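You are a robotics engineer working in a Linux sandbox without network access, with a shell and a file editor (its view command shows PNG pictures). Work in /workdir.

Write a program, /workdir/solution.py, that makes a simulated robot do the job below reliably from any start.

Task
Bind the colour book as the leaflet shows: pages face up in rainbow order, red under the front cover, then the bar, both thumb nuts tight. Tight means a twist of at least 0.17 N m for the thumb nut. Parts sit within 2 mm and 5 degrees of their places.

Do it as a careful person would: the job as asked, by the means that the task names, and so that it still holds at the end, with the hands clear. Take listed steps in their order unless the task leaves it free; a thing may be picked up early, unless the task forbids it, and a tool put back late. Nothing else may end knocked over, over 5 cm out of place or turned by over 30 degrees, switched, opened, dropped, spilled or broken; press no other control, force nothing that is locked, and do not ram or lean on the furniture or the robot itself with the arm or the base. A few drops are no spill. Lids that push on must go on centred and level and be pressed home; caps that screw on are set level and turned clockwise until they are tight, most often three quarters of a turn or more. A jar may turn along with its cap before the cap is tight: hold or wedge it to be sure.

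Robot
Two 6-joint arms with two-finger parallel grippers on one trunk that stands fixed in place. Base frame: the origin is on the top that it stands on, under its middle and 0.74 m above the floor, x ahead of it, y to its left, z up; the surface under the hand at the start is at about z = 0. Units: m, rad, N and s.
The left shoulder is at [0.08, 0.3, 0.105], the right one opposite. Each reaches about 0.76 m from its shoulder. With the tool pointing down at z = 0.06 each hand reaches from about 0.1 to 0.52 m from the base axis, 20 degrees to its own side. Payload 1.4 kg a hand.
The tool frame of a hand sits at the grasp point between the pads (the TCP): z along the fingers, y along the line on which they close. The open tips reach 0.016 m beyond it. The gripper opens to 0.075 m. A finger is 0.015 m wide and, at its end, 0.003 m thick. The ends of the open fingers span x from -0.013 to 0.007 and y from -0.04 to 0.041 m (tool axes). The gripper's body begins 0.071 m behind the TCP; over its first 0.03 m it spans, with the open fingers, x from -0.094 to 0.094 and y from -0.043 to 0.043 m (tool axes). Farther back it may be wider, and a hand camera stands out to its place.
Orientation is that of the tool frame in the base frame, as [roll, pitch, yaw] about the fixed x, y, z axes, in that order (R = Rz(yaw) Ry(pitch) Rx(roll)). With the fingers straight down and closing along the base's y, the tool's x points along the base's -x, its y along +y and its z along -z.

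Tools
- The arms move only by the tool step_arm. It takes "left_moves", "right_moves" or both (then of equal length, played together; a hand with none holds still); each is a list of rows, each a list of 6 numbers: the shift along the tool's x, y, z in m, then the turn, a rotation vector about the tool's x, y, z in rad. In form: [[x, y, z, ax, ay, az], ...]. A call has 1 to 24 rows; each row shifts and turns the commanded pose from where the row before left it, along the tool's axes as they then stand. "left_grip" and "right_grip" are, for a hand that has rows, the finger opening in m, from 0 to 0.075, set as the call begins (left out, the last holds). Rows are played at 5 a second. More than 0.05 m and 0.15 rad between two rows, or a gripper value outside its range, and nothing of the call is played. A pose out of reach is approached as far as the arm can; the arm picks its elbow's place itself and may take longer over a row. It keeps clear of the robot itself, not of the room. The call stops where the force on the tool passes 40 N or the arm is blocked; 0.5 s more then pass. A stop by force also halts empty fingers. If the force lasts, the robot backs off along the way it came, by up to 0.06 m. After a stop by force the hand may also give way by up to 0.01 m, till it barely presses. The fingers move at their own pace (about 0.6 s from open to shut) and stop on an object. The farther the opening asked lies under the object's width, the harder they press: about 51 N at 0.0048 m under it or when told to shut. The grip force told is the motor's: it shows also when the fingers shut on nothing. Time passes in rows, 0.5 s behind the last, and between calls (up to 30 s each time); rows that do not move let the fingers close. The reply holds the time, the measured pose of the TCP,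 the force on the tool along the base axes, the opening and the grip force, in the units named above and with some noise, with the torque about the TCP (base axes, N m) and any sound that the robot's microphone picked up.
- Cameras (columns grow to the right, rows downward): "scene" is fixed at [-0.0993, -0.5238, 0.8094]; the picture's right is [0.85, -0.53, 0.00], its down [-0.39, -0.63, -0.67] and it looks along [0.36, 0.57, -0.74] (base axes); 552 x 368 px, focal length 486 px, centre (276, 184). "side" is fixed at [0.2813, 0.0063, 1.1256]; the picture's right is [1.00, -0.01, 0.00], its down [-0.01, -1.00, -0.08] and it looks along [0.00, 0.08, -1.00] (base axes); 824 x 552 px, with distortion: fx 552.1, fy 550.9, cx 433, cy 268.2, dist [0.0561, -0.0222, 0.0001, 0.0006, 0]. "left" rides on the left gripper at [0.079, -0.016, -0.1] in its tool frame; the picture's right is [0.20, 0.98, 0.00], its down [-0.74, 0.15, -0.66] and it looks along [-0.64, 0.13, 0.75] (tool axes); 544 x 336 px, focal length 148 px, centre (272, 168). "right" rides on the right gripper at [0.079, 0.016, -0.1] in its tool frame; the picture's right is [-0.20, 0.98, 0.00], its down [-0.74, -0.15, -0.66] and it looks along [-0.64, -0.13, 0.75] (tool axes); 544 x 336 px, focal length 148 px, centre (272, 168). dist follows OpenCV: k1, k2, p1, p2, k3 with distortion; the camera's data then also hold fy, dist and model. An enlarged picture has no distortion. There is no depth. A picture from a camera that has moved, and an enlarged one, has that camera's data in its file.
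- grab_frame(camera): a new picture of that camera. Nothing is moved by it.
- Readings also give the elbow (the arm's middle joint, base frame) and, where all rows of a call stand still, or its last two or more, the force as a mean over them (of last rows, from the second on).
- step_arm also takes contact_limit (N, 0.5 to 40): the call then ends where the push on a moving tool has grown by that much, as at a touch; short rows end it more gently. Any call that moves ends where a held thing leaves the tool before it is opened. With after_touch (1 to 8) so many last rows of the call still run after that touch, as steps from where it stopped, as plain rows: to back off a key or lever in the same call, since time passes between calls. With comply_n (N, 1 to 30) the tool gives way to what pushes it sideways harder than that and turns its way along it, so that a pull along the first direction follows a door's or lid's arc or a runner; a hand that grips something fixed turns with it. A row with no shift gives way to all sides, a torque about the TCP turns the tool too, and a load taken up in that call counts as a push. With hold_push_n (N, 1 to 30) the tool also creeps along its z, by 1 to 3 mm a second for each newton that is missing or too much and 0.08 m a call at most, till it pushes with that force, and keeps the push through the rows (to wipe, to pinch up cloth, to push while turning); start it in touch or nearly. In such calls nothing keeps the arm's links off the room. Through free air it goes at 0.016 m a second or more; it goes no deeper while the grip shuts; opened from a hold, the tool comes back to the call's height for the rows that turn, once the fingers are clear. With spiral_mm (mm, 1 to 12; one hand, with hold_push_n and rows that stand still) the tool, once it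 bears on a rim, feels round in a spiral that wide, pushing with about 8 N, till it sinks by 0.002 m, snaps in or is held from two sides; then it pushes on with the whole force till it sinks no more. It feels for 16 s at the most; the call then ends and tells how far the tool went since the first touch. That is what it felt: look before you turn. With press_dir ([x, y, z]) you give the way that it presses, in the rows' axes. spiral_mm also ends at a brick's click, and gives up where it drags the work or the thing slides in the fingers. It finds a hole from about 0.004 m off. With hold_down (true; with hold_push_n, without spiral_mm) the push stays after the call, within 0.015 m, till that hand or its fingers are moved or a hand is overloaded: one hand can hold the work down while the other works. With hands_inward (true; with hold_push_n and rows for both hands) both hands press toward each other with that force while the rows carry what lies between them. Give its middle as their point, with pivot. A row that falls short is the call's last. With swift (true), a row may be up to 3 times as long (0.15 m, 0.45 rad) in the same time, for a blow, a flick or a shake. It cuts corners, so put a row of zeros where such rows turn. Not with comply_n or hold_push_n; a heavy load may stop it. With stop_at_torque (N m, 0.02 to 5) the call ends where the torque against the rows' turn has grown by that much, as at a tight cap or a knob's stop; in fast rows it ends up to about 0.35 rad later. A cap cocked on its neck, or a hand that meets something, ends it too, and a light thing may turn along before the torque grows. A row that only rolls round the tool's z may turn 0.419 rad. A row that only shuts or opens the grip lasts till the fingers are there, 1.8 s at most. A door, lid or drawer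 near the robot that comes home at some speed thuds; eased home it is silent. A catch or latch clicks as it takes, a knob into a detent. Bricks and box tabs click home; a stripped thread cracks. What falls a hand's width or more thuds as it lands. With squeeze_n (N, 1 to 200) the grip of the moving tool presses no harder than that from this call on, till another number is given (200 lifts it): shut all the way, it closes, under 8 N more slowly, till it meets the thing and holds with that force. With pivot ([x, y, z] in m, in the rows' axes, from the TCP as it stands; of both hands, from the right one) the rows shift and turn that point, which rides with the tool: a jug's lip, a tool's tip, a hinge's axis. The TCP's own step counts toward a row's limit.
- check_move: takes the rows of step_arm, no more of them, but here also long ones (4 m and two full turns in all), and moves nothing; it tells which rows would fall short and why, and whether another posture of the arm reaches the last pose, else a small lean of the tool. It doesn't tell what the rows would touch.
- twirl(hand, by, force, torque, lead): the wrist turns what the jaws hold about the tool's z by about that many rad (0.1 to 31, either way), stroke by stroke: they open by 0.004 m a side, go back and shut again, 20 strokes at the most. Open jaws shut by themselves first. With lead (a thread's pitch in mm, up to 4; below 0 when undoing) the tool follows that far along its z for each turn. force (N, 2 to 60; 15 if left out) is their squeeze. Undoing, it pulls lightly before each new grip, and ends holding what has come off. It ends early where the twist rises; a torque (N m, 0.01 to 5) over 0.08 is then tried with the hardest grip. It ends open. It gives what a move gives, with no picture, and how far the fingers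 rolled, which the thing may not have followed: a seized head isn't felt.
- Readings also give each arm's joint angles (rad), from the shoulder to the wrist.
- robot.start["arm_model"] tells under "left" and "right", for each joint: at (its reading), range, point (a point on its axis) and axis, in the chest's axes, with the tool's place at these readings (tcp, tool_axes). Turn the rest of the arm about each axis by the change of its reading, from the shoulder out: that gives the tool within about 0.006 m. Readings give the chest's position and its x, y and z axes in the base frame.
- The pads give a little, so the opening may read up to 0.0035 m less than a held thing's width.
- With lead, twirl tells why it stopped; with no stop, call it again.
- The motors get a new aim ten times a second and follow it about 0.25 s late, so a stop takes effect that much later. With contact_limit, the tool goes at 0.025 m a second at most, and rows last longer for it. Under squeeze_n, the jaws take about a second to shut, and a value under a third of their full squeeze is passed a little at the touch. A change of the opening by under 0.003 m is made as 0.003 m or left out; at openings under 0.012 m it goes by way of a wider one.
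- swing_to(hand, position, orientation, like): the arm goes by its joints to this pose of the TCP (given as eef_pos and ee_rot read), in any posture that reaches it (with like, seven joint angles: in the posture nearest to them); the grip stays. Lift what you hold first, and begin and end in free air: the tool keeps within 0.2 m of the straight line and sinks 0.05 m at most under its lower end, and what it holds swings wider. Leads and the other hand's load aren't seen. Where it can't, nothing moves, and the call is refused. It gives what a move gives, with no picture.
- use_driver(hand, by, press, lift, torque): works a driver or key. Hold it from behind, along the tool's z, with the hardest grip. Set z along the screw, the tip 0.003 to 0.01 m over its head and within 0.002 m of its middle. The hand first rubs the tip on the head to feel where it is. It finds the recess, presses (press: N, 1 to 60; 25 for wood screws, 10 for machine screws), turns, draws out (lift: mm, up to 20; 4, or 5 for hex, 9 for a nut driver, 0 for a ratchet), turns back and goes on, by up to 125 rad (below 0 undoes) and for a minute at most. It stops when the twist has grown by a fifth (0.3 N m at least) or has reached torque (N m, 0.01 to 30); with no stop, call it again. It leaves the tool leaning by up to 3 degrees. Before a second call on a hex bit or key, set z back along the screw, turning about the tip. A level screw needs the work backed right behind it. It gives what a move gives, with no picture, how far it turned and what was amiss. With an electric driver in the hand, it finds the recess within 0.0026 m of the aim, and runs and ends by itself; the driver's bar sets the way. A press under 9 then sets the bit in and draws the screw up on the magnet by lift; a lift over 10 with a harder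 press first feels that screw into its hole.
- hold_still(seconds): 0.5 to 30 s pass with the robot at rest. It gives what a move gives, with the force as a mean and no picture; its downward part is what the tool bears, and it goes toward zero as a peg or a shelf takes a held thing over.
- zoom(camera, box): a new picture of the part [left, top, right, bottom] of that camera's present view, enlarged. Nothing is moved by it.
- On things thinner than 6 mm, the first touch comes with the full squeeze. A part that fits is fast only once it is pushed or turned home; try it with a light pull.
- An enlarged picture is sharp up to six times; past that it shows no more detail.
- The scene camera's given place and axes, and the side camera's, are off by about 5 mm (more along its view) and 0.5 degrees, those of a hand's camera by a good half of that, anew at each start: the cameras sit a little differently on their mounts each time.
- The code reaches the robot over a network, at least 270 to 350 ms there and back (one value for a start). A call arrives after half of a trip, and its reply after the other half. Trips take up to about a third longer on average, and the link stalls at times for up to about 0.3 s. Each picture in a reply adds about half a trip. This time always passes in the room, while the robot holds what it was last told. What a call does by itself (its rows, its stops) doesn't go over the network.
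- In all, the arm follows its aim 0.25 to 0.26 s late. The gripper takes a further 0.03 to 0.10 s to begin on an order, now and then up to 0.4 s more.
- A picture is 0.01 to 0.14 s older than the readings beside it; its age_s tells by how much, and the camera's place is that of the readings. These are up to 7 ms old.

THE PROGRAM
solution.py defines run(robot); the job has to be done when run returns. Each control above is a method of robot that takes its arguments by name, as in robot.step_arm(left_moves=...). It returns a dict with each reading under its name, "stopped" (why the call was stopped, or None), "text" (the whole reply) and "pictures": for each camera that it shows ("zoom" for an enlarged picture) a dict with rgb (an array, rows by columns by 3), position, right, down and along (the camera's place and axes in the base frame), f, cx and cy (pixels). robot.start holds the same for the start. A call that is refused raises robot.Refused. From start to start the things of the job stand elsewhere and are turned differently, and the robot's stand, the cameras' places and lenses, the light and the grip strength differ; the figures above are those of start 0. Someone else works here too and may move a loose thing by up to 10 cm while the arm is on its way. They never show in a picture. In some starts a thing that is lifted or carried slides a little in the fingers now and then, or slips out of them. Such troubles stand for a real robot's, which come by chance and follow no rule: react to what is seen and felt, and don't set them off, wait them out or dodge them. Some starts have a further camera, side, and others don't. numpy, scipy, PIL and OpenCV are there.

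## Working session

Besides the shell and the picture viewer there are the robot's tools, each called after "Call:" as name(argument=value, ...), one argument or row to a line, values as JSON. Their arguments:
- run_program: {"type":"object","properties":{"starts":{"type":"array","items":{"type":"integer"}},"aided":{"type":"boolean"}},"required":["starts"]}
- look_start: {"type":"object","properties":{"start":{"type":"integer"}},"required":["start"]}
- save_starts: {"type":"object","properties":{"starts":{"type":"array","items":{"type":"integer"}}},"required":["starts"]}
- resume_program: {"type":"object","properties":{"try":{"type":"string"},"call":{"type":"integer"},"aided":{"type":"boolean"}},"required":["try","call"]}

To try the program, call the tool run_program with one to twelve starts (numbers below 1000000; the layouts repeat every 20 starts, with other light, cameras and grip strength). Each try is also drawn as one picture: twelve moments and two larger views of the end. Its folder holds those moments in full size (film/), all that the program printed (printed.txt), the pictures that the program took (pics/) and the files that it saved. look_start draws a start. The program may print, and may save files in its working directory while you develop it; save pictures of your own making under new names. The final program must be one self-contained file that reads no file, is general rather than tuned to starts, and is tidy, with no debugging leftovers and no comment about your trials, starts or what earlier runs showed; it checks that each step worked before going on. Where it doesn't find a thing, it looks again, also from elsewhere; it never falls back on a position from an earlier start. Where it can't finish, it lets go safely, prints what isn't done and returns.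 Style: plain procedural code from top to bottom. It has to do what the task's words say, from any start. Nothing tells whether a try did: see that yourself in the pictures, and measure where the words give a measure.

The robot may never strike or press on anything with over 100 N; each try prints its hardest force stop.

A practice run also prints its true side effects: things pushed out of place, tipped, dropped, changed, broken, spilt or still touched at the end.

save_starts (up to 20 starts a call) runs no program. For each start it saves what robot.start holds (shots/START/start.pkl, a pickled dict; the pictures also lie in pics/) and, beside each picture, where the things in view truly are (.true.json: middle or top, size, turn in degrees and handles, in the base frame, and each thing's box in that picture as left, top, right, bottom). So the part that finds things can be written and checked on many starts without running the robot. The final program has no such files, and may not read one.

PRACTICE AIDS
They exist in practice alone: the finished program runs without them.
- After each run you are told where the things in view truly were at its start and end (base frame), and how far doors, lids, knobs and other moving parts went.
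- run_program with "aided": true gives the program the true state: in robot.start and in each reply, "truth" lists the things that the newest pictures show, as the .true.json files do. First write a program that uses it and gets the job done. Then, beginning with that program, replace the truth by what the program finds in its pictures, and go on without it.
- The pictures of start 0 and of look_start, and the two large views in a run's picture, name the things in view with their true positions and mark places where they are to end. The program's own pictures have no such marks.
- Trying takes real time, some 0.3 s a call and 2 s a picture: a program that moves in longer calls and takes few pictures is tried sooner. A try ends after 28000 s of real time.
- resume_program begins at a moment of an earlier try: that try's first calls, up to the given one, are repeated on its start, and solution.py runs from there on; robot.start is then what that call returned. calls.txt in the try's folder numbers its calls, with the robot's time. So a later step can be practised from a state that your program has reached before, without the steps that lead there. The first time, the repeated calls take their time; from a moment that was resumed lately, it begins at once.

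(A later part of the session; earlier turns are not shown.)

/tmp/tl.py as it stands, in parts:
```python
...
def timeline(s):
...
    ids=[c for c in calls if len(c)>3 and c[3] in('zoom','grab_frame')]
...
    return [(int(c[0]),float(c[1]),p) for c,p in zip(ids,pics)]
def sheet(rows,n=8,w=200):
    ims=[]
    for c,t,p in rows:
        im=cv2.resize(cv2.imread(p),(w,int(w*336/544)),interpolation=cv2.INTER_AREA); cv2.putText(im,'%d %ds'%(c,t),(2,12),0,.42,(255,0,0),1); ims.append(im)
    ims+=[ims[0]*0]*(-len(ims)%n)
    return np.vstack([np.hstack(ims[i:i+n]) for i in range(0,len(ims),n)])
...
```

Call:
run_program(
  starts=[405,406,407,408,409,410,411,412,413,414],
)

```text
start 405: the program ran to its end; ended at 2306 s after 1329 calls; force stops 0; side effects: none; picture: runs/062_start405/film.png
truly, at the start (base frame, m): back cover middle [0.347, -0.005, 0.024], turned -90.0 degrees; pink page middle [0.364, 0.222, 0.016], turned -1.0 degrees; purple page middle [0.39, -0.411, 0.016], turned 0.0 degrees; blue page middle [0.39, -0.159, 0.016], turned 0.0 degrees; green page middle [0.366, 0.39, 0.016], turned -1.0 degrees; yellow page middle [0.362, 0.138, 0.016], turned -1.0 degrees; orange page middle [0.39, -0.327, 0.016], turned 0.0 degrees; red page middle [0.365, 0.306, 0.016], turned -1.0 degrees; front cover middle [0.39, -0.243, 0.016], turned 0.0 degrees; binding bar middle [0.239, 0.216, 0.01], turned -91.0 degrees; thumb nut middle [0.265, -0.175, 0.012], turned 180.0 degrees; thumb nut middle [0.249, -0.254, 0.012], turned -29.0 degrees; right page board middle [0.35, -0.285, 0.007], turned -90.0 degrees; left page board middle [0.324, 0.265, 0.007], turned -91.0 degrees; blue t-shirt middle [0.611, 0.389, 0.036], its own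 corners (two of the hem, then the upper outer ends) [[0.532, 0.385, 0.005], [0.604, 0.393, 0.005], [0.66, 0.291, 0.005], [0.556, 0.466, 0.005]], the middle of its top edge [0.695, 0.367, 0.009], 21% lying open; washing basket middle [0.608, 0.38, 0.03], turned -90.0 degrees
truly, at the end (base frame, m): back cover middle [0.311, 0.009, 0.024], turned -87.0 degrees; pink page middle [0.311, 0.009, 0.006], turned -87.0 degrees; purple page middle [0.311, 0.009, 0.009], turned -87.0 degrees; blue page middle [0.311, 0.009, 0.012], turned -87.0 degrees; green page middle [0.311, 0.009, 0.015], turned -87.0 degrees; yellow page middle [0.311, 0.009, 0.018], turned -87.0 degrees; orange page middle [0.311, 0.009, 0.021], turned -87.0 degrees; red page middle [0.311, 0.009, 0.024], turned -87.0 degrees; front cover middle [0.311, 0.009, 0.028], turned -87.0 degrees; binding bar middle [0.329, 0.01, 0.033], turned -87.0 degrees; thumb nut middle [0.327, 0.058, 0.043], turned 154.0 degrees; thumb nut middle [0.332, -0.038, 0.043], turned 55.0 degrees; right page board middle [0.35, -0.285, 0.007], turned -90.0 degrees; left page board middle [0.324, 0.265, 0.007], turned -91.0 degrees; blue t-shirt middle [0.611, 0.389, 0.036], its own corners (two of the hem, then the upper outer ends) [[0.532, 0.385, 0.005], [0.604, 0.393, 0.005], [0.66, 0.291, 0.005], [0.556, 0.466, 0.005]], the middle of its top edge [0.695, 0.367, 0.009], 21% lying open; washing basket middle [0.608, 0.38, 0.03], turned -90.0 degrees
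The book is bound, its nuts tightened with 0.44 and 0.50 N m.

start 406: the program ran to its end; ended at 2233 s after 1273 calls; force stops 0; side effects: none; picture: runs/062_start406/film.png
truly, at the start (base frame, m): back cover middle [0.35, -0.01, 0.024], turned -90.0 degrees; pink page middle [0.361, 0.223, 0.016], turned -5.0 degrees; purple page middle [0.39, -0.411, 0.016], turned 0.0 degrees; blue page middle [0.39, -0.159, 0.016], turned 0.0 degrees; green page middle [0.374, 0.391, 0.016], turned -5.0 degrees; yellow page middle [0.354, 0.139, 0.016], turned -5.0 degrees; orange page middle [0.39, -0.327, 0.016], turned 0.0 degrees; red page middle [0.368, 0.307, 0.016], turned -5.0 degrees; front cover middle [0.39, -0.243, 0.016], turned 0.0 degrees; binding bar middle [0.236, 0.225, 0.01], turned -95.0 degrees; thumb nut middle [0.265, -0.175, 0.012], turned 180.0 degrees; thumb nut middle [0.285, -0.244, 0.012], turned 15.0 degrees; right page board middle [0.35, -0.285, 0.007], turned -90.0 degrees; left page board middle [0.325, 0.268, 0.007], turned -95.0 degrees; blue t-shirt middle [0.611, 0.389, 0.036], its own corners (two of the hem, then the upper outer ends) [[0.532, 0.385, 0.005], [0.604, 0.393, 0.005], [0.66, 0.291, 0.005], [0.556, 0.466, 0.005]], the middle of its top edge [0.695, 0.367, 0.009], 21% lying open; washing basket middle [0.608, 0.38, 0.03], turned -90.0 degrees
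truly, at the end (base frame, m): back cover middle [0.318, -0.001, 0.024], turned -86.0 degrees; pink page middle [0.318, -0.001, 0.006], turned -86.0 degrees; purple page middle [0.318, -0.001, 0.009], turned -86.0 degrees; blue page middle [0.318, -0.001, 0.012], turned -86.0 degrees; yellow page middle [0.318, 0.0, 0.018], turned -86.0 degrees; orange page middle [0.318, 0.0, 0.021], turned -86.0 degrees; red page middle [0.318, -0.001, 0.024], turned -86.0 degrees; front cover middle [0.318, 0.0, 0.028], turned -86.0 degrees; binding bar middle [0.335, 0.001, 0.033], turned -86.0 degrees; thumb nut middle [0.339, -0.047, 0.043], turned 0.0 degrees; thumb nut middle [0.332, 0.048, 0.043], turned -73.0 degrees; right page board middle [0.35, -0.285, 0.007], turned -90.0 degrees; left page board middle [0.325, 0.268, 0.007], turned -95.0 degrees; blue t-shirt middle [0.611, 0.389, 0.036], its own corners (two of the hem, then the upper outer ends) [[0.532, 0.385, 0.005], [0.604, 0.393, 0.005], [0.66, 0.291, 0.005], [0.556, 0.466, 0.005]], the middle of its top edge [0.695, 0.367, 0.009], 21% lying open; washing basket middle [0.608, 0.38, 0.03], turned -90.0 degrees
The book is bound, its nuts tightened with 0.43 and 0.53 N m.

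start 407: the program ran to its end; ended at 2135 s after 1164 calls; force stops 0; side effects: none; picture: runs/062_start407/film.png
truly, at the start (base frame, m): back cover middle [0.335, 0.079, 0.024], turned -85.0 degrees; pink page middle [0.39, 0.323, 0.016], turned 0.0 degrees; purple page middle [0.394, -0.316, 0.016], turned 0.0 degrees; blue page middle [0.393, -0.064, 0.016], turned 0.0 degrees; green page middle [0.39, 0.491, 0.016], turned 0.0 degrees; yellow page middle [0.39, 0.239, 0.016], turned 0.0 degrees; orange page middle [0.393, -0.232, 0.016], turned 0.0 degrees; red page middle [0.39, 0.407, 0.016], turned 0.0 degrees; front cover middle [0.393, -0.148, 0.016], turned 0.0 degrees; binding bar middle [0.265, 0.315, 0.01], turned -90.0 degrees; thumb nut middle [0.268, -0.08, 0.012], turned -180.0 degrees; thumb nut middle [0.279, -0.153, 0.012], turned -70.0 degrees; left page board middle [0.35, 0.365, 0.007], turned -90.0 degrees; right page board middle [0.353, -0.19, 0.007], turned -90.0 degrees; washing basket middle [0.608, 0.48, 0.03], turned -90.0 degrees; blue t-shirt middle [0.611, 0.489, 0.036], its own corners (two of the hem, then the upper outer ends) [[0.532, 0.485, 0.005], [0.604, 0.493, 0.005], [0.66, 0.391, 0.005], [0.556, 0.566, 0.005]], the middle of its top edge [0.695, 0.467, 0.009], 21% lying open
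truly, at the end (base frame, m): back cover middle [0.314, 0.089, 0.024], turned -86.0 degrees; pink page middle [0.314, 0.089, 0.006], turned -86.0 degrees; purple page middle [0.314, 0.089, 0.009], turned -86.0 degrees; blue page middle [0.314, 0.089, 0.012], turned -86.0 degrees; green page middle [0.314, 0.089, 0.015], turned -86.0 degrees; yellow page middle [0.314, 0.089, 0.018], turned -86.0 degrees; orange page middle [0.314, 0.089, 0.021], turned -86.0 degrees; red page middle [0.314, 0.089, 0.024], turned -86.0 degrees; front cover middle [0.314, 0.089, 0.028], turned -86.0 degrees; binding bar middle [0.332, 0.091, 0.033], turned 94.0 degrees; thumb nut middle [0.336, 0.042, 0.043], turned 133.0 degrees; thumb nut middle [0.328, 0.138, 0.043], turned -53.0 degrees; left page board middle [0.35, 0.365, 0.007], turned -90.0 degrees; right page board middle [0.353, -0.19, 0.007], turned -90.0 degrees; blue t-shirt middle [0.611, 0.489, 0.036], its own corners (two of the hem, then the upper outer ends) [[0.532, 0.485, 0.005], [0.604, 0.493, 0.005], [0.66, 0.391, 0.005], [0.556, 0.566, 0.005]], the middle of its top edge [0.695, 0.467, 0.009], 21% lying open; washing basket middle [0.608, 0.48, 0.03], turned -90.0 degrees
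The book is bound, its nuts tightened with 0.46 and 0.38 N m.

start 408: the program ran to its end; ended at 2406 s after 1325 calls; force stops 0; side effects: none; picture: runs/062_start408/film.png
truly, at the start (base frame, m): back cover middle [0.348, 0.075, 0.024], turned -92.0 degrees; pink page middle [0.396, 0.322, 0.016], turned -1.0 degrees; purple page middle [0.39, -0.316, 0.016], turned 0.0 degrees; blue page middle [0.391, -0.064, 0.016], turned 0.0 degrees; green page middle [0.398, 0.49, 0.016], turned -1.0 degrees; yellow page middle [0.395, 0.238, 0.016], turned -1.0 degrees; orange page middle [0.39, -0.232, 0.016], turned 0.0 degrees; red page middle [0.397, 0.406, 0.016], turned -1.0 degrees; front cover middle [0.391, -0.148, 0.016], turned 0.0 degrees; binding bar middle [0.27, 0.315, 0.01], turned -91.0 degrees; thumb nut middle [0.266, -0.079, 0.012], turned 180.0 degrees; thumb nut middle [0.259, -0.138, 0.012], turned -16.0 degrees; left page board middle [0.356, 0.364, 0.007], turned -91.0 degrees; right page board middle [0.35, -0.189, 0.007], turned -90.0 degrees; colour book leaflet middle [0.601, 0.081, 0.133], turned -91.0 degrees; washing basket middle [0.608, 0.48, 0.03], turned -90.0 degrees
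truly, at the end (base frame, m): back cover middle [0.311, 0.08, 0.024], turned -93.0 degrees; pink page middle [0.311, 0.079, 0.006], turned -93.0 degrees; purple page middle [0.311, 0.079, 0.009], turned -93.0 degrees; blue page middle [0.311, 0.079, 0.012], turned -93.0 degrees; green page middle [0.311, 0.079, 0.015], turned -93.0 degrees; yellow page middle [0.311, 0.079, 0.018], turned -93.0 degrees; orange page middle [0.311, 0.08, 0.021], turned -93.0 degrees; red page middle [0.311, 0.08, 0.024], turned -93.0 degrees; front cover middle [0.311, 0.08, 0.028], turned -93.0 degrees; binding bar middle [0.329, 0.079, 0.033], turned 87.0 degrees; thumb nut middle [0.331, 0.127, 0.043], turned 172.0 degrees; thumb nut middle [0.327, 0.031, 0.043], turned -56.0 degrees; left page board middle [0.356, 0.364, 0.007], turned -91.0 degrees; right page board middle [0.35, -0.19, 0.007], turned -90.0 degrees; blue t-shirt middle [0.611, 0.489, 0.036], its own corners (two of the hem, then the upper outer ends) [[0.532, 0.485, 0.005], [0.604, 0.493, 0.005], [0.66, 0.391, 0.005], [0.556, 0.566, 0.005]], the middle of its top edge [0.695, 0.467, 0.009], 21% lying open; washing basket middle [0.608, 0.48, 0.03], turned -90.0 degrees
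The book is bound, its nuts tightened with 0.43 and 0.45 N m.

start 409: the program ran to its end; ended at 2180 s after 1258 calls; force stops 0; side effects: none; picture: runs/062_start409/film.png
truly, at the start (base frame, m): back cover middle [0.344, 0.106, 0.024], turned -90.0 degrees; pink page middle [0.39, 0.323, 0.016], turned 0.0 degrees; purple page middle [0.39, -0.311, 0.016], turned 0.0 degrees; blue page middle [0.39, -0.059, 0.016], turned 0.0 degrees; green page middle [0.39, 0.491, 0.016], turned 0.0 degrees; yellow page middle [0.39, 0.239, 0.016], turned 0.0 degrees; orange page middle [0.39, -0.227, 0.016], turned 0.0 degrees; red page middle [0.39, 0.407, 0.016], turned 0.0 degrees; front cover middle [0.39, -0.143, 0.016], turned 0.0 degrees; binding bar middle [0.265, 0.315, 0.01], turned -90.0 degrees; thumb nut middle [0.261, -0.088, 0.012], turned -43.0 degrees; thumb nut middle [0.265, -0.145, 0.012], turned 180.0 degrees; left page board middle [0.35, 0.365, 0.007], turned -90.0 degrees; right page board middle [0.35, -0.185, 0.007], turned -90.0 degrees; washing basket middle [0.608, 0.48, 0.03], turned -90.0 degrees; blue t-shirt middle [0.611, 0.489, 0.036], its own corners (two of the hem, then the upper outer ends) [[0.532, 0.485, 0.005], [0.604, 0.493, 0.005], [0.66, 0.391, 0.005], [0.556, 0.566, 0.005]], the middle of its top edge [0.695, 0.467, 0.009], 21% lying open
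truly, at the end (base frame, m): back cover middle [0.343, 0.11, 0.024], turned -83.0 degrees; pink page middle [0.344, 0.111, 0.006], turned -83.0 degrees; purple page middle [0.343, 0.111, 0.009], turned -83.0 degrees; blue page middle [0.344, 0.11, 0.012], turned -83.0 degrees; green page middle [0.343, 0.111, 0.015], turned -83.0 degrees; yellow page middle [0.343, 0.111, 0.018], turned -83.0 degrees; orange page middle [0.343, 0.111, 0.021], turned -83.0 degrees; red page middle [0.343, 0.11, 0.024], turned -83.0 degrees; front cover middle [0.343, 0.11, 0.028], turned -83.0 degrees; binding bar middle [0.361, 0.113, 0.033], turned 97.0 degrees; thumb nut middle [0.367, 0.065, 0.043], turned 96.0 degrees; thumb nut middle [0.355, 0.16, 0.043], turned -173.0 degrees; left page board middle [0.35, 0.365, 0.007], turned -90.0 degrees; right page board middle [0.35, -0.185, 0.007], turned -90.0 degrees; blue t-shirt middle [0.611, 0.489, 0.036], its own corners (two of the hem, then the upper outer ends) [[0.532, 0.485, 0.005], [0.604, 0.493, 0.005], [0.66, 0.391, 0.005], [0.556, 0.566, 0.005]], the middle of its top edge [0.695, 0.467, 0.009], 21% lying open; washing basket middle [0.608, 0.48, 0.03], turned -90.0 degrees
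The book is bound, its nuts tightened with 0.37 and 0.35 N m.

start 410: the program ran to its end; ended at 2292 s after 1304 calls; force stops 0; side effects: none; picture: runs/062_start410/film.png
truly, at the start (base frame, m): back cover middle [0.335, 0.079, 0.024], turned -89.0 degrees; pink page middle [0.372, 0.323, 0.016], turned 7.0 degrees; purple page middle [0.39, -0.311, 0.016], turned 0.0 degrees; blue page middle [0.39, -0.059, 0.016], turned 0.0 degrees; green page middle [0.351, 0.49, 0.016], turned 7.0 degrees; yellow page middle [0.382, 0.24, 0.016], turned 7.0 degrees; orange page middle [0.39, -0.227, 0.016], turned 0.0 degrees; red page middle [0.361, 0.407, 0.016], turned 7.0 degrees; front cover middle [0.39, -0.143, 0.016], turned 0.0 degrees; binding bar middle [0.248, 0.3, 0.01], turned -83.0 degrees; thumb nut middle [0.265, -0.075, 0.012], turned 180.0 degrees; thumb nut middle [0.265, -0.145, 0.012], turned 180.0 degrees; left page board middle [0.327, 0.36, 0.007], turned -83.0 degrees; right page board middle [0.35, -0.185, 0.007], turned -90.0 degrees; washing basket middle [0.608, 0.48, 0.03], turned -90.0 degrees; blue t-shirt middle [0.611, 0.489, 0.036], its own corners (two of the hem, then the upper outer ends) [[0.532, 0.485, 0.005], [0.604, 0.493, 0.005], [0.66, 0.391, 0.005], [0.556, 0.566, 0.005]], the middle of its top edge [0.695, 0.467, 0.009], 21% lying open
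truly, at the end (base frame, m): back cover middle [0.321, 0.085, 0.024], turned -92.0 degrees; pink page middle [0.32, 0.085, 0.006], turned -92.0 degrees; purple page middle [0.32, 0.085, 0.009], turned -92.0 degrees; blue page middle [0.32, 0.085, 0.012], turned -92.0 degrees; green page middle [0.32, 0.085, 0.015], turned -92.0 degrees; yellow page middle [0.32, 0.085, 0.018], turned -92.0 degrees; orange page middle [0.32, 0.085, 0.021], turned -92.0 degrees; red page middle [0.32, 0.085, 0.024], turned -92.0 degrees; front cover middle [0.32, 0.085, 0.028], turned -92.0 degrees; binding bar middle [0.338, 0.085, 0.033], turned -92.0 degrees; thumb nut middle [0.34, 0.132, 0.043], turned 166.0 degrees; thumb nut middle [0.337, 0.036, 0.043], turned 156.0 degrees; left page board middle [0.327, 0.36, 0.007], turned -83.0 degrees; right page board middle [0.35, -0.185, 0.007], turned -90.0 degrees; blue t-shirt middle [0.611, 0.489, 0.036], its own corners (two of the hem, then the upper outer ends) [[0.532, 0.485, 0.005], [0.604, 0.493, 0.005], [0.66, 0.391, 0.005], [0.556, 0.566, 0.005]], the middle of its top edge [0.695, 0.467, 0.009], 21% lying open; washing basket middle [0.608, 0.48, 0.03], turned -90.0 degrees
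The book is bound, its nuts tightened with 0.51 and 0.65 N m.

start 411: the program ran to its end; ended at 2189 s after 1248 calls; force stops 0; side effects: none; picture: runs/062_start411/film.png
truly, at the start (base frame, m): back cover middle [0.294, 0.207, 0.024], turned -91.0 degrees; pink page middle [0.339, 0.426, 0.016], turned 1.0 degrees; purple page middle [0.34, -0.211, 0.016], turned 0.0 degrees; blue page middle [0.34, 0.041, 0.016], turned 0.0 degrees; green page middle [0.336, 0.594, 0.016], turned 1.0 degrees; yellow page middle [0.34, 0.342, 0.016], turned 1.0 degrees; orange page middle [0.34, -0.127, 0.016], turned 0.0 degrees; red page middle [0.338, 0.51, 0.016], turned 1.0 degrees; front cover middle [0.34, -0.043, 0.016], turned 0.0 degrees; binding bar middle [0.214, 0.416, 0.01], turned -89.0 degrees; thumb nut middle [0.215, 0.025, 0.012], turned 180.0 degrees; thumb nut middle [0.232, -0.055, 0.012], turned 94.0 degrees; colour book leaflet middle [0.57, 0.199, 0.133], turned -91.0 degrees; left page board middle [0.298, 0.467, 0.007], turned -89.0 degrees; right page board middle [0.3, -0.085, 0.007], turned -90.0 degrees; washing basket middle [0.558, 0.58, 0.03], turned -90.0 degrees
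truly, at the end (base frame, m): back cover middle [0.291, 0.204, 0.024], turned -91.0 degrees; pink page middle [0.291, 0.204, 0.006], turned -91.0 degrees; purple page middle [0.291, 0.204, 0.009], turned -91.0 degrees; blue page middle [0.291, 0.204, 0.012], turned -91.0 degrees; green page middle [0.291, 0.204, 0.015], turned -91.0 degrees; yellow page middle [0.291, 0.204, 0.018], turned -91.0 degrees; orange page middle [0.291, 0.204, 0.021], turned -91.0 degrees; red page middle [0.291, 0.204, 0.024], turned -91.0 degrees; front cover middle [0.291, 0.204, 0.028], turned -91.0 degrees; binding bar middle [0.309, 0.204, 0.033], turned 89.0 degrees; thumb nut middle [0.309, 0.252, 0.043], turned -31.0 degrees; thumb nut middle [0.308, 0.156, 0.043], turned -147.0 degrees; left page board middle [0.298, 0.467, 0.007], turned -89.0 degrees; washing basket middle [0.558, 0.58, 0.03], turned -90.0 degrees; blue t-shirt middle [0.561, 0.589, 0.036], its own corners (two of the hem, then the upper outer ends) [[0.482, 0.585, 0.005], [0.554, 0.593, 0.005], [0.61, 0.491, 0.005], [0.506, 0.666, 0.005]], the middle of its top edge [0.645, 0.567, 0.009], 21% lying open; colour book leaflet middle [0.57, 0.199, 0.133], turned -91.0 degrees
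The book is bound, its nuts tightened with 0.43 and 0.33 N m.

start 412: the program ran to its end; ended at 2201 s after 1223 calls; force stops 0; side effects: none; picture: runs/062_start412/film.png
truly, at the start (base frame, m): back cover middle [0.341, 0.099, 0.024], turned -87.0 degrees; pink page middle [0.387, 0.326, 0.016], turned 1.0 degrees; purple page middle [0.39, -0.311, 0.016], turned 0.0 degrees; blue page middle [0.39, -0.059, 0.016], turned 0.0 degrees; green page middle [0.385, 0.494, 0.016], turned 1.0 degrees; yellow page middle [0.387, 0.242, 0.016], turned 1.0 degrees; orange page middle [0.39, -0.227, 0.016], turned 0.0 degrees; red page middle [0.386, 0.41, 0.016], turned 1.0 degrees; front cover middle [0.39, -0.143, 0.016], turned 0.0 degrees; binding bar middle [0.262, 0.317, 0.01], turned -89.0 degrees; thumb nut middle [0.279, -0.071, 0.012], turned -9.0 degrees; thumb nut middle [0.265, -0.145, 0.012], turned 180.0 degrees; left page board middle [0.346, 0.368, 0.007], turned -89.0 degrees; right page board middle [0.35, -0.185, 0.007], turned -90.0 degrees; colour book leaflet middle [0.611, 0.101, 0.133], turned -91.0 degrees; washing basket middle [0.608, 0.48, 0.03], turned -90.0 degrees
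truly, at the end (base frame, m): back cover middle [0.323, 0.111, 0.024], turned -84.0 degrees; pink page middle [0.323, 0.111, 0.006], turned -84.0 degrees; purple page middle [0.323, 0.111, 0.009], turned -84.0 degrees; blue page middle [0.323, 0.111, 0.012], turned -84.0 degrees; green page middle [0.323, 0.111, 0.015], turned -84.0 degrees; yellow page middle [0.323, 0.111, 0.018], turned -84.0 degrees; orange page middle [0.323, 0.111, 0.021], turned -84.0 degrees; red page middle [0.323, 0.111, 0.024], turned -84.0 degrees; front cover middle [0.323, 0.111, 0.028], turned -84.0 degrees; binding bar middle [0.341, 0.113, 0.033], turned 96.0 degrees; thumb nut middle [0.346, 0.065, 0.043], turned 84.0 degrees; thumb nut middle [0.336, 0.161, 0.043], turned 157.0 degrees; left page board middle [0.346, 0.368, 0.007], turned -89.0 degrees; right page board middle [0.35, -0.185, 0.007], turned -90.0 degrees; blue t-shirt middle [0.611, 0.489, 0.036], its own corners (two of the hem, then the upper outer ends) [[0.532, 0.485, 0.005], [0.604, 0.493, 0.005], [0.66, 0.391, 0.005], [0.556, 0.566, 0.005]], the middle of its top edge [0.695, 0.467, 0.009], 21% lying open; washing basket middle [0.608, 0.48, 0.03], turned -90.0 degrees
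The book is bound, its nuts tightened with 0.49 and 0.35 N m.

start 413: the program ran to its end; ended at 2097 s after 1183 calls; force stops 0; side effects: none; picture: runs/062_start413/film.png
truly, at the start (base frame, m): back cover middle [0.338, 0.097, 0.024], turned -82.0 degrees; pink page middle [0.341, 0.324, 0.016], turned -3.0 degrees; purple page middle [0.39, -0.311, 0.016], turned 0.0 degrees; blue page middle [0.39, -0.059, 0.016], turned 0.0 degrees; green page middle [0.349, 0.492, 0.016], turned -3.0 degrees; yellow page middle [0.337, 0.24, 0.016], turned -3.0 degrees; orange page middle [0.39, -0.227, 0.016], turned 0.0 degrees; red page middle [0.345, 0.408, 0.016], turned -3.0 degrees; front cover middle [0.39, -0.143, 0.016], turned 0.0 degrees; binding bar middle [0.216, 0.321, 0.01], turned -93.0 degrees; thumb nut middle [0.265, -0.075, 0.012], turned 180.0 degrees; thumb nut middle [0.265, -0.145, 0.012], turned 180.0 degrees; left page board middle [0.303, 0.368, 0.007], turned -93.0 degrees; right page board middle [0.35, -0.185, 0.007], turned -90.0 degrees; colour book leaflet middle [0.6, 0.1, 0.133], turned -87.0 degrees; washing basket middle [0.608, 0.48, 0.03], turned -90.0 degrees
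truly, at the end (base frame, m): back cover middle [0.317, 0.098, 0.024], turned -83.0 degrees; pink page middle [0.317, 0.098, 0.006], turned -83.0 degrees; purple page middle [0.317, 0.098, 0.009], turned -83.0 degrees; blue page middle [0.317, 0.098, 0.012], turned -83.0 degrees; green page middle [0.317, 0.099, 0.015], turned -83.0 degrees; yellow page middle [0.317, 0.098, 0.018], turned -83.0 degrees; orange page middle [0.317, 0.098, 0.021], turned -83.0 degrees; red page middle [0.317, 0.099, 0.024], turned -83.0 degrees; front cover middle [0.317, 0.099, 0.028], turned -83.0 degrees; binding bar middle [0.334, 0.101, 0.033], turned 97.0 degrees; thumb nut middle [0.341, 0.053, 0.043], turned 141.0 degrees; thumb nut middle [0.329, 0.148, 0.043], turned -123.0 degrees; left page board middle [0.303, 0.368, 0.007], turned -93.0 degrees; right page board middle [0.35, -0.185, 0.007], turned -90.0 degrees; blue t-shirt middle [0.611, 0.489, 0.036], its own corners (two of the hem, then the upper outer ends) [[0.532, 0.485, 0.005], [0.604, 0.493, 0.005], [0.66, 0.391, 0.005], [0.556, 0.566, 0.005]], the middle of its top edge [0.695, 0.467, 0.009], 21% lying open; washing basket middle [0.608, 0.48, 0.03], turned -90.0 degrees
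The book is bound, its nuts tightened with 0.51 and 0.52 N m.

start 414: the program ran to its end; ended at 2241 s after 1280 calls; force stops 0; side effects: none; picture: runs/062_start414/film.png
truly, at the start (base frame, m): back cover middle [0.346, -0.002, 0.024], turned -88.0 degrees; pink page middle [0.363, 0.226, 0.016], turned -3.0 degrees; purple page middle [0.39, -0.411, 0.016], turned 0.0 degrees; blue page middle [0.39, -0.159, 0.016], turned 0.0 degrees; green page middle [0.371, 0.394, 0.016], turned -3.0 degrees; yellow page middle [0.36, 0.142, 0.016], turned -3.0 degrees; orange page middle [0.39, -0.327, 0.016], turned 0.0 degrees; red page middle [0.367, 0.31, 0.016], turned -3.0 degrees; front cover middle [0.39, -0.243, 0.016], turned 0.0 degrees; binding bar middle [0.223, 0.218, 0.01], turned 80.0 degrees; thumb nut middle [0.265, -0.175, 0.012], turned 180.0 degrees; thumb nut middle [0.265, -0.245, 0.012], turned 180.0 degrees; right page board middle [0.35, -0.285, 0.007], turned -90.0 degrees; left page board middle [0.325, 0.27, 0.007], turned -93.0 degrees; blue t-shirt middle [0.611, 0.389, 0.036], its own corners (two of the hem, then the upper outer ends) [[0.532, 0.385, 0.005], [0.604, 0.393, 0.005], [0.66, 0.291, 0.005], [0.556, 0.466, 0.005]], the middle of its top edge [0.695, 0.367, 0.009], 21% lying open; washing basket middle [0.608, 0.38, 0.03], turned -90.0 degrees
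truly, at the end (base frame, m): back cover middle [0.318, 0.006, 0.024], turned -84.0 degrees; pink page middle [0.318, 0.005, 0.006], turned -84.0 degrees; purple page middle [0.318, 0.005, 0.009], turned -84.0 degrees; blue page middle [0.318, 0.006, 0.012], turned -84.0 degrees; green page middle [0.318, 0.006, 0.015], turned -84.0 degrees; yellow page middle [0.318, 0.006, 0.018], turned -84.0 degrees; orange page middle [0.318, 0.006, 0.021], turned -84.0 degrees; red page middle [0.318, 0.006, 0.024], turned -84.0 degrees; front cover middle [0.318, 0.006, 0.028], turned -84.0 degrees; binding bar middle [0.335, 0.008, 0.033], turned 96.0 degrees; thumb nut middle [0.341, -0.04, 0.043], turned -12.0 degrees; thumb nut middle [0.331, 0.055, 0.043], turned 127.0 degrees; right page board middle [0.35, -0.285, 0.007], turned -90.0 degrees; left page board middle [0.325, 0.27, 0.007], turned -93.0 degrees; blue t-shirt middle [0.611, 0.389, 0.036], its own corners (two of the hem, then the upper outer ends) [[0.532, 0.385, 0.005], [0.604, 0.393, 0.005], [0.66, 0.291, 0.005], [0.556, 0.466, 0.005]], the middle of its top edge [0.695, 0.367, 0.009], 21% lying open; washing basket middle [0.608, 0.38, 0.03], turned -90.0 degrees
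The book is bound, its nuts tightened with 0.43 and 0.39 N m.
```

```bash
cd /workdir && cmp solution.py dev/sol_062.txt && ls runs/062_start406 runs/062_start406/film && ls runs/062_start406/pics | wc -l && ls runs/062_start406/pics | tail -8; cat /tmp/tl.py; head -5 runs/062_start406/calls.txt; cat runs/062_start4*/calls.txt | awk '{$1="";$2="";$3=""; print}' | sort | uniq -c
```

```text
runs/062_start406:
calls.txt
film
film.png
pics
printed.txt
solution.py

runs/062_start406/film:
00_0s.png
01_56s.png
02_117s.png
03_195s.png
04_316s.png
05_491s.png
06_755s.png
07_932s.png
08_1148s.png
09_1413s.png
10_1835s.png
11_2233s.png
876
985_zoom.json
985_zoom.png
993_zoom.json
993_zoom.png
994_zoom.json
994_zoom.png
999_zoom.json
999_zoom.png
import glob,os,json,sys,numpy as np,cv2
def timeline(s):
    calls=[l.split() for l in open(f'/workdir/runs/057_start{s}/calls.txt')]
    ids=[c for c in calls if len(c)>3 and c[3] in('zoom','grab_frame')]
    pics=sorted(glob.glob(f'/workdir/runs/057_start{s}/pics/*.png'),key=lambda f:int(os.path.basename(f).split('_')[0]))[4:]
    return [(int(c[0]),float(c[1]),p) for c,p in zip(ids,pics)]
def sheet(rows,n=8,w=200):
    ims=[]
    for c,t,p in rows:
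        im=cv2.resize(cv2.imread(p),(w,int(w*336/544)),interpolation=cv2.INTER_AREA); cv2.putText(im,'%d %ds'%(c,t),(2,12),0,.42,(255,0,0),1); ims.append(im)
    ims+=[ims[0]*0]*(-len(ims)%n)
    return np.vstack([np.hstack(ims[i:i+n]) for i in range(0,len(ims),n)])
if __name__=='__main__':
    out=[]
    for s in (204,222):
        T=timeline(s); rows=[min(T,key=lambda r:abs(r[1]-t)) for t in np.linspace(800,T[-1][1],40)]
        out.append(sheet(rows))
    cv2.imwrite('/tmp/a.png',np.vstack(out))
1 0.9 s swing_to
2 3.4 s step_arm
3 3.8 s zoom
4 4.4 s grab_frame
5 5.6 s zoom
    155    grab_frame
   7548    step_arm
    847    swing_to
   4034    zoom
```

View /workdir/runs/062_start406/film.png

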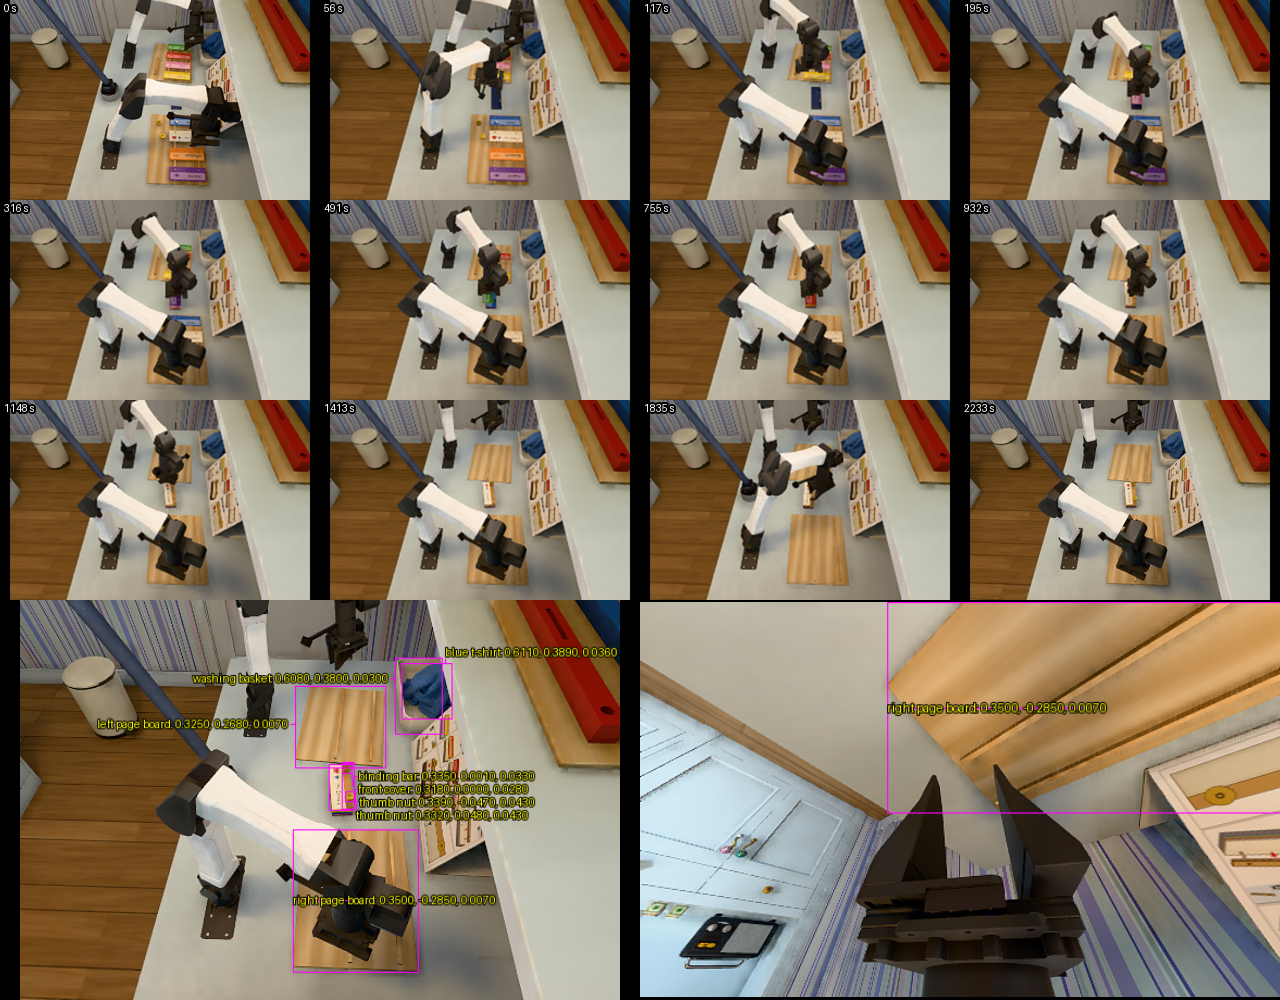

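```bash
cd /workdir && for s in 405 406 407 408 409 410 411 412 413 414; do echo $s $(grep grab_frame runs/062_start$s/calls.txt | tail -n +13 | awk '{printf "%s@%d ",$1,$2}') "| survey ends" $(grep grab_frame runs/062_start$s/calls.txt | sed -n 12p); done; cat runs/062_start406/pics/993_zoom.json; echo; sed -n '/^def find/,/^def resting/p' solution.py; grep -n grab_frame solution.py
```

```text
405 525@755 | survey ends 88 109.7 s grab_frame
406 116@149 130@162 276@391 | survey ends 99 117.3 s grab_frame
407 | survey ends 93 111.5 s grab_frame
408 688@1070 913@1544 923@1562 937@1588 953@1616 960@1630 | survey ends 88 114.1 s grab_frame
409 844@1352 859@1384 | survey ends 94 107.9 s grab_frame
410 160@233 165@239 | survey ends 95 117.2 s grab_frame
411 225@320 232@328 240@336 360@513 554@780 558@786 562@793 568@800 574@807 579@815 583@822 587@831 591@840 595@849 600@861 605@875 609@888 613@898 618@908 | survey ends 80 100.0 s grab_frame
412 | survey ends 88 113.0 s grab_frame
413 248@353 252@358 | survey ends 102 116.2 s grab_frame
414 | survey ends 84 108.9 s grab_frame
{"position": [0.258, -0.0213, 0.1861], "right": [0.3623, 0.9321, 0.0026], "down": [0.7213, -0.2822, 0.6326], "along": [0.5903, -0.2272, -0.7745], "f": 287.9, "cx": 169.1, "cy": 326.3, "age_s": 0.023}
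def find(arms, world, name):
    """Looks for a part or the book, first round where it last was. Enters it in the world if it is found."""
    kind = 'book' if name == 'book' else 'page' if name == 'front cover' else kind_of(name)
    places = [(arm, viewpoint(arm, *place)) for place in VIEWPOINTS for arm in arms]
    if name in world['last seen']:
        places.sort(key=lambda place: distance(place[1], world['last seen'][name]))
    for arm, T in places:
        make_way(arms, arm)
        if not travel(arm, T):
            continue
        for fit in scan_for_nuts(arm, world) if kind == 'nut' else scan(arm, world, [kind]):
            if reach_to(arm, fit['pose'][:3, 3]) < FULL_REACH and is_part(fit, world, name):
                if name == 'book':
                    note_book(world, fit['book'])
                else:
                    world[name] = resting(fit['pose'])
                return True
    return False


def resting(T):
810:        picture = robot.grab_frame(camera=hand)['pictures'][hand]
```

```bash
cd /workdir && sed -i 's/057_start/062_start/g' /tmp/tl.py && cat > /tmp/ev.py <<'EOF'
import sys; sys.path.insert(0,'/tmp')
from tl import *
def ev(s,c,before=6,after=2):
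    T=timeline(s); i=[k for k,r in enumerate(T) if r[0]>=c][0]
    im=sheet(T[i-before:i+after]); cv2.putText(im,str(s),(2,30),0,.6,(0,0,255),2); return im
if __name__=='__main__':
    cv2.imwrite('/tmp/a.png',np.vstack([ev(*a) for a in [(405,525),(406,116),(406,130),(406,276),(408,688),(410,160),(411,225),(411,360),(411,554),(413,248)]]))
    cv2.imwrite('/tmp/b.png',np.vstack([ev(408,913,8,24),ev(409,844,8,16)]))
EOF
python3 /tmp/ev.py; sed -n 795,822p solution.py
```

```text
# ---------------------------------------------------------------- the hands' cameras

def mount_of(arm):
    return moved(np.eye(4), arm['errors'][18:]) @ arm['mount']


def camera_at(arm):
    return (tool_of(arm) @ mount_of(arm))[:3, 3]


def look(arm, points=None, border=10):
    """A picture from the hand: the whole view, or enlarged round some points."""
    robot, hand = arm['robot'], arm['hand']
    if points is None:
        picture = robot.grab_frame(camera=hand)['pictures'][hand]
    else:
        whole = robot.start['pictures'][hand]
        size = np.array(whole['rgb'].shape[1::-1])
        lens = dict(camera=tool_of(arm) @ mount_of(arm), f=whole['f'], centre=[whole['cx'], whole['cy']])
        uv = project(lens, points).clip(0, size)
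        share = np.clip(((np.ptp(uv, axis=0) + 2 * border) / size).max(), 1 / 6, 1)
        corner = np.clip((uv.min(0) + uv.max(0) - share * size) / 2, 0, size * (1 - share))
        box = np.r_[corner, corner + share * size].round().astype(int).tolist()
        picture = robot.zoom(camera=hand, box=box)['pictures']['zoom']
    q = inverse(arm, camera_of(picture) @ inv(arm['given mount']), arm['q'])
    arm['q'] = arm['q'] if q is None else q
    tool = tool_of(arm)
```

View /tmp/a.png

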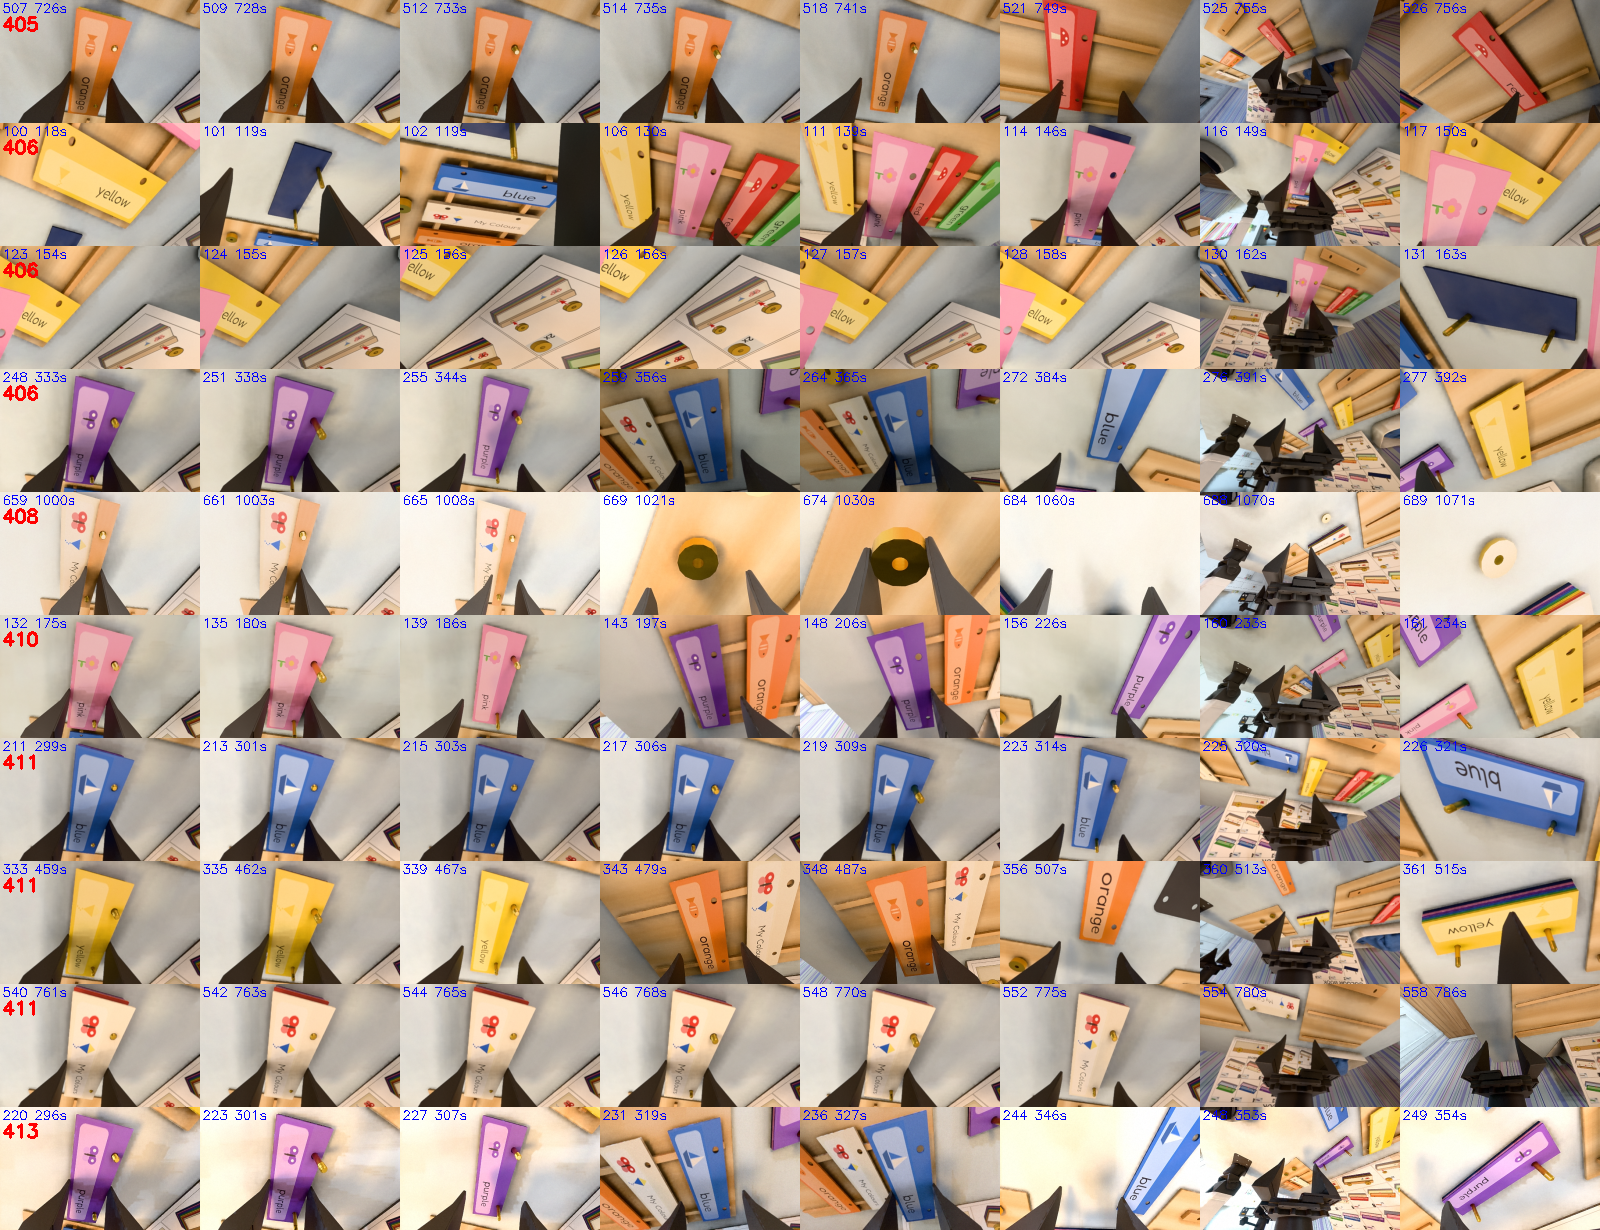

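View /tmp/b.png

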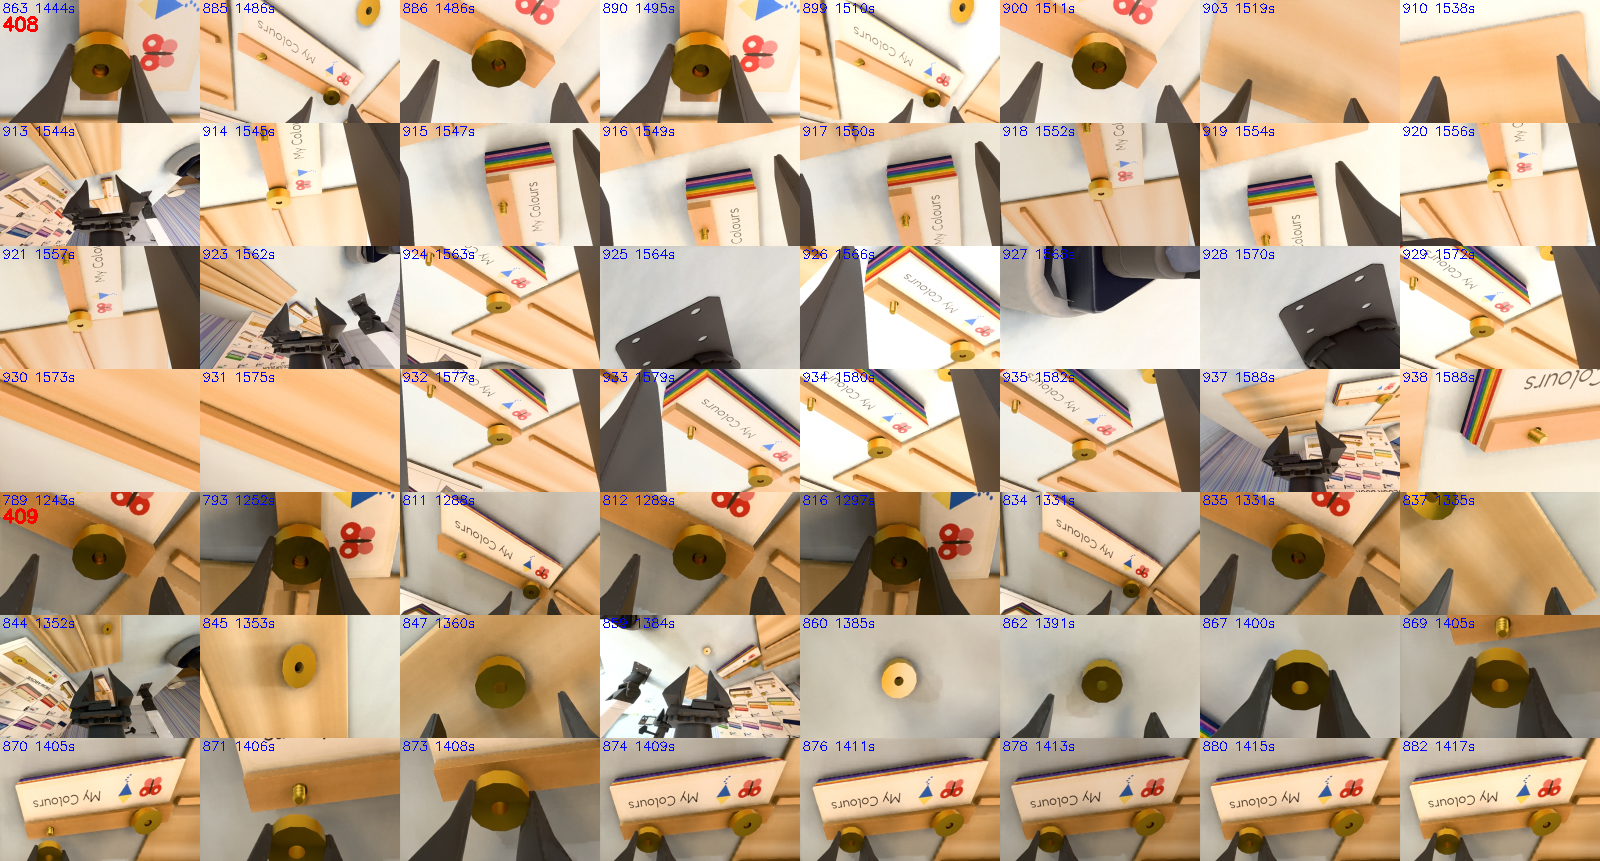

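```bash
cd /workdir && cat > /tmp/lifts.py <<'EOF'
import sys; sys.path.insert(0,'/tmp')
from tl import *
def lifts(s):
    T=timeline(s); calls=[l.split() for l in open(f'/workdir/runs/062_start{s}/calls.txt')]
    sw=[int(c[0]) for c in calls if c[3]=='swing_to']; g=[int(c[0]) for c in calls if c[3]=='grab_frame'][11]
    rows=[b for a,b in zip(T,T[1:]) if b[0]>g and (any(a[0]<c<b[0] for c in sw) or (b[1]-a[1]>5.5 and b[0]-a[0]<6 and any(0<c-b[0]<8 for c in sw)))]
    im=sheet(rows,13,140); cv2.putText(im,str(s),(2,30),0,.6,(0,0,255),2); print(s,len(rows)); return im
for n,S in zip('abc',((405,406,407),(408,409,410),(411,412,413,414))):
    cv2.imwrite(f'/tmp/l{n}.png',np.vstack([lifts(s) for s in S]))
EOF
python3 /tmp/lifts.py
```

```text
405 91
406 87
407 89
408 98
409 93
410 89
411 105
412 87
413 88
414 88
```

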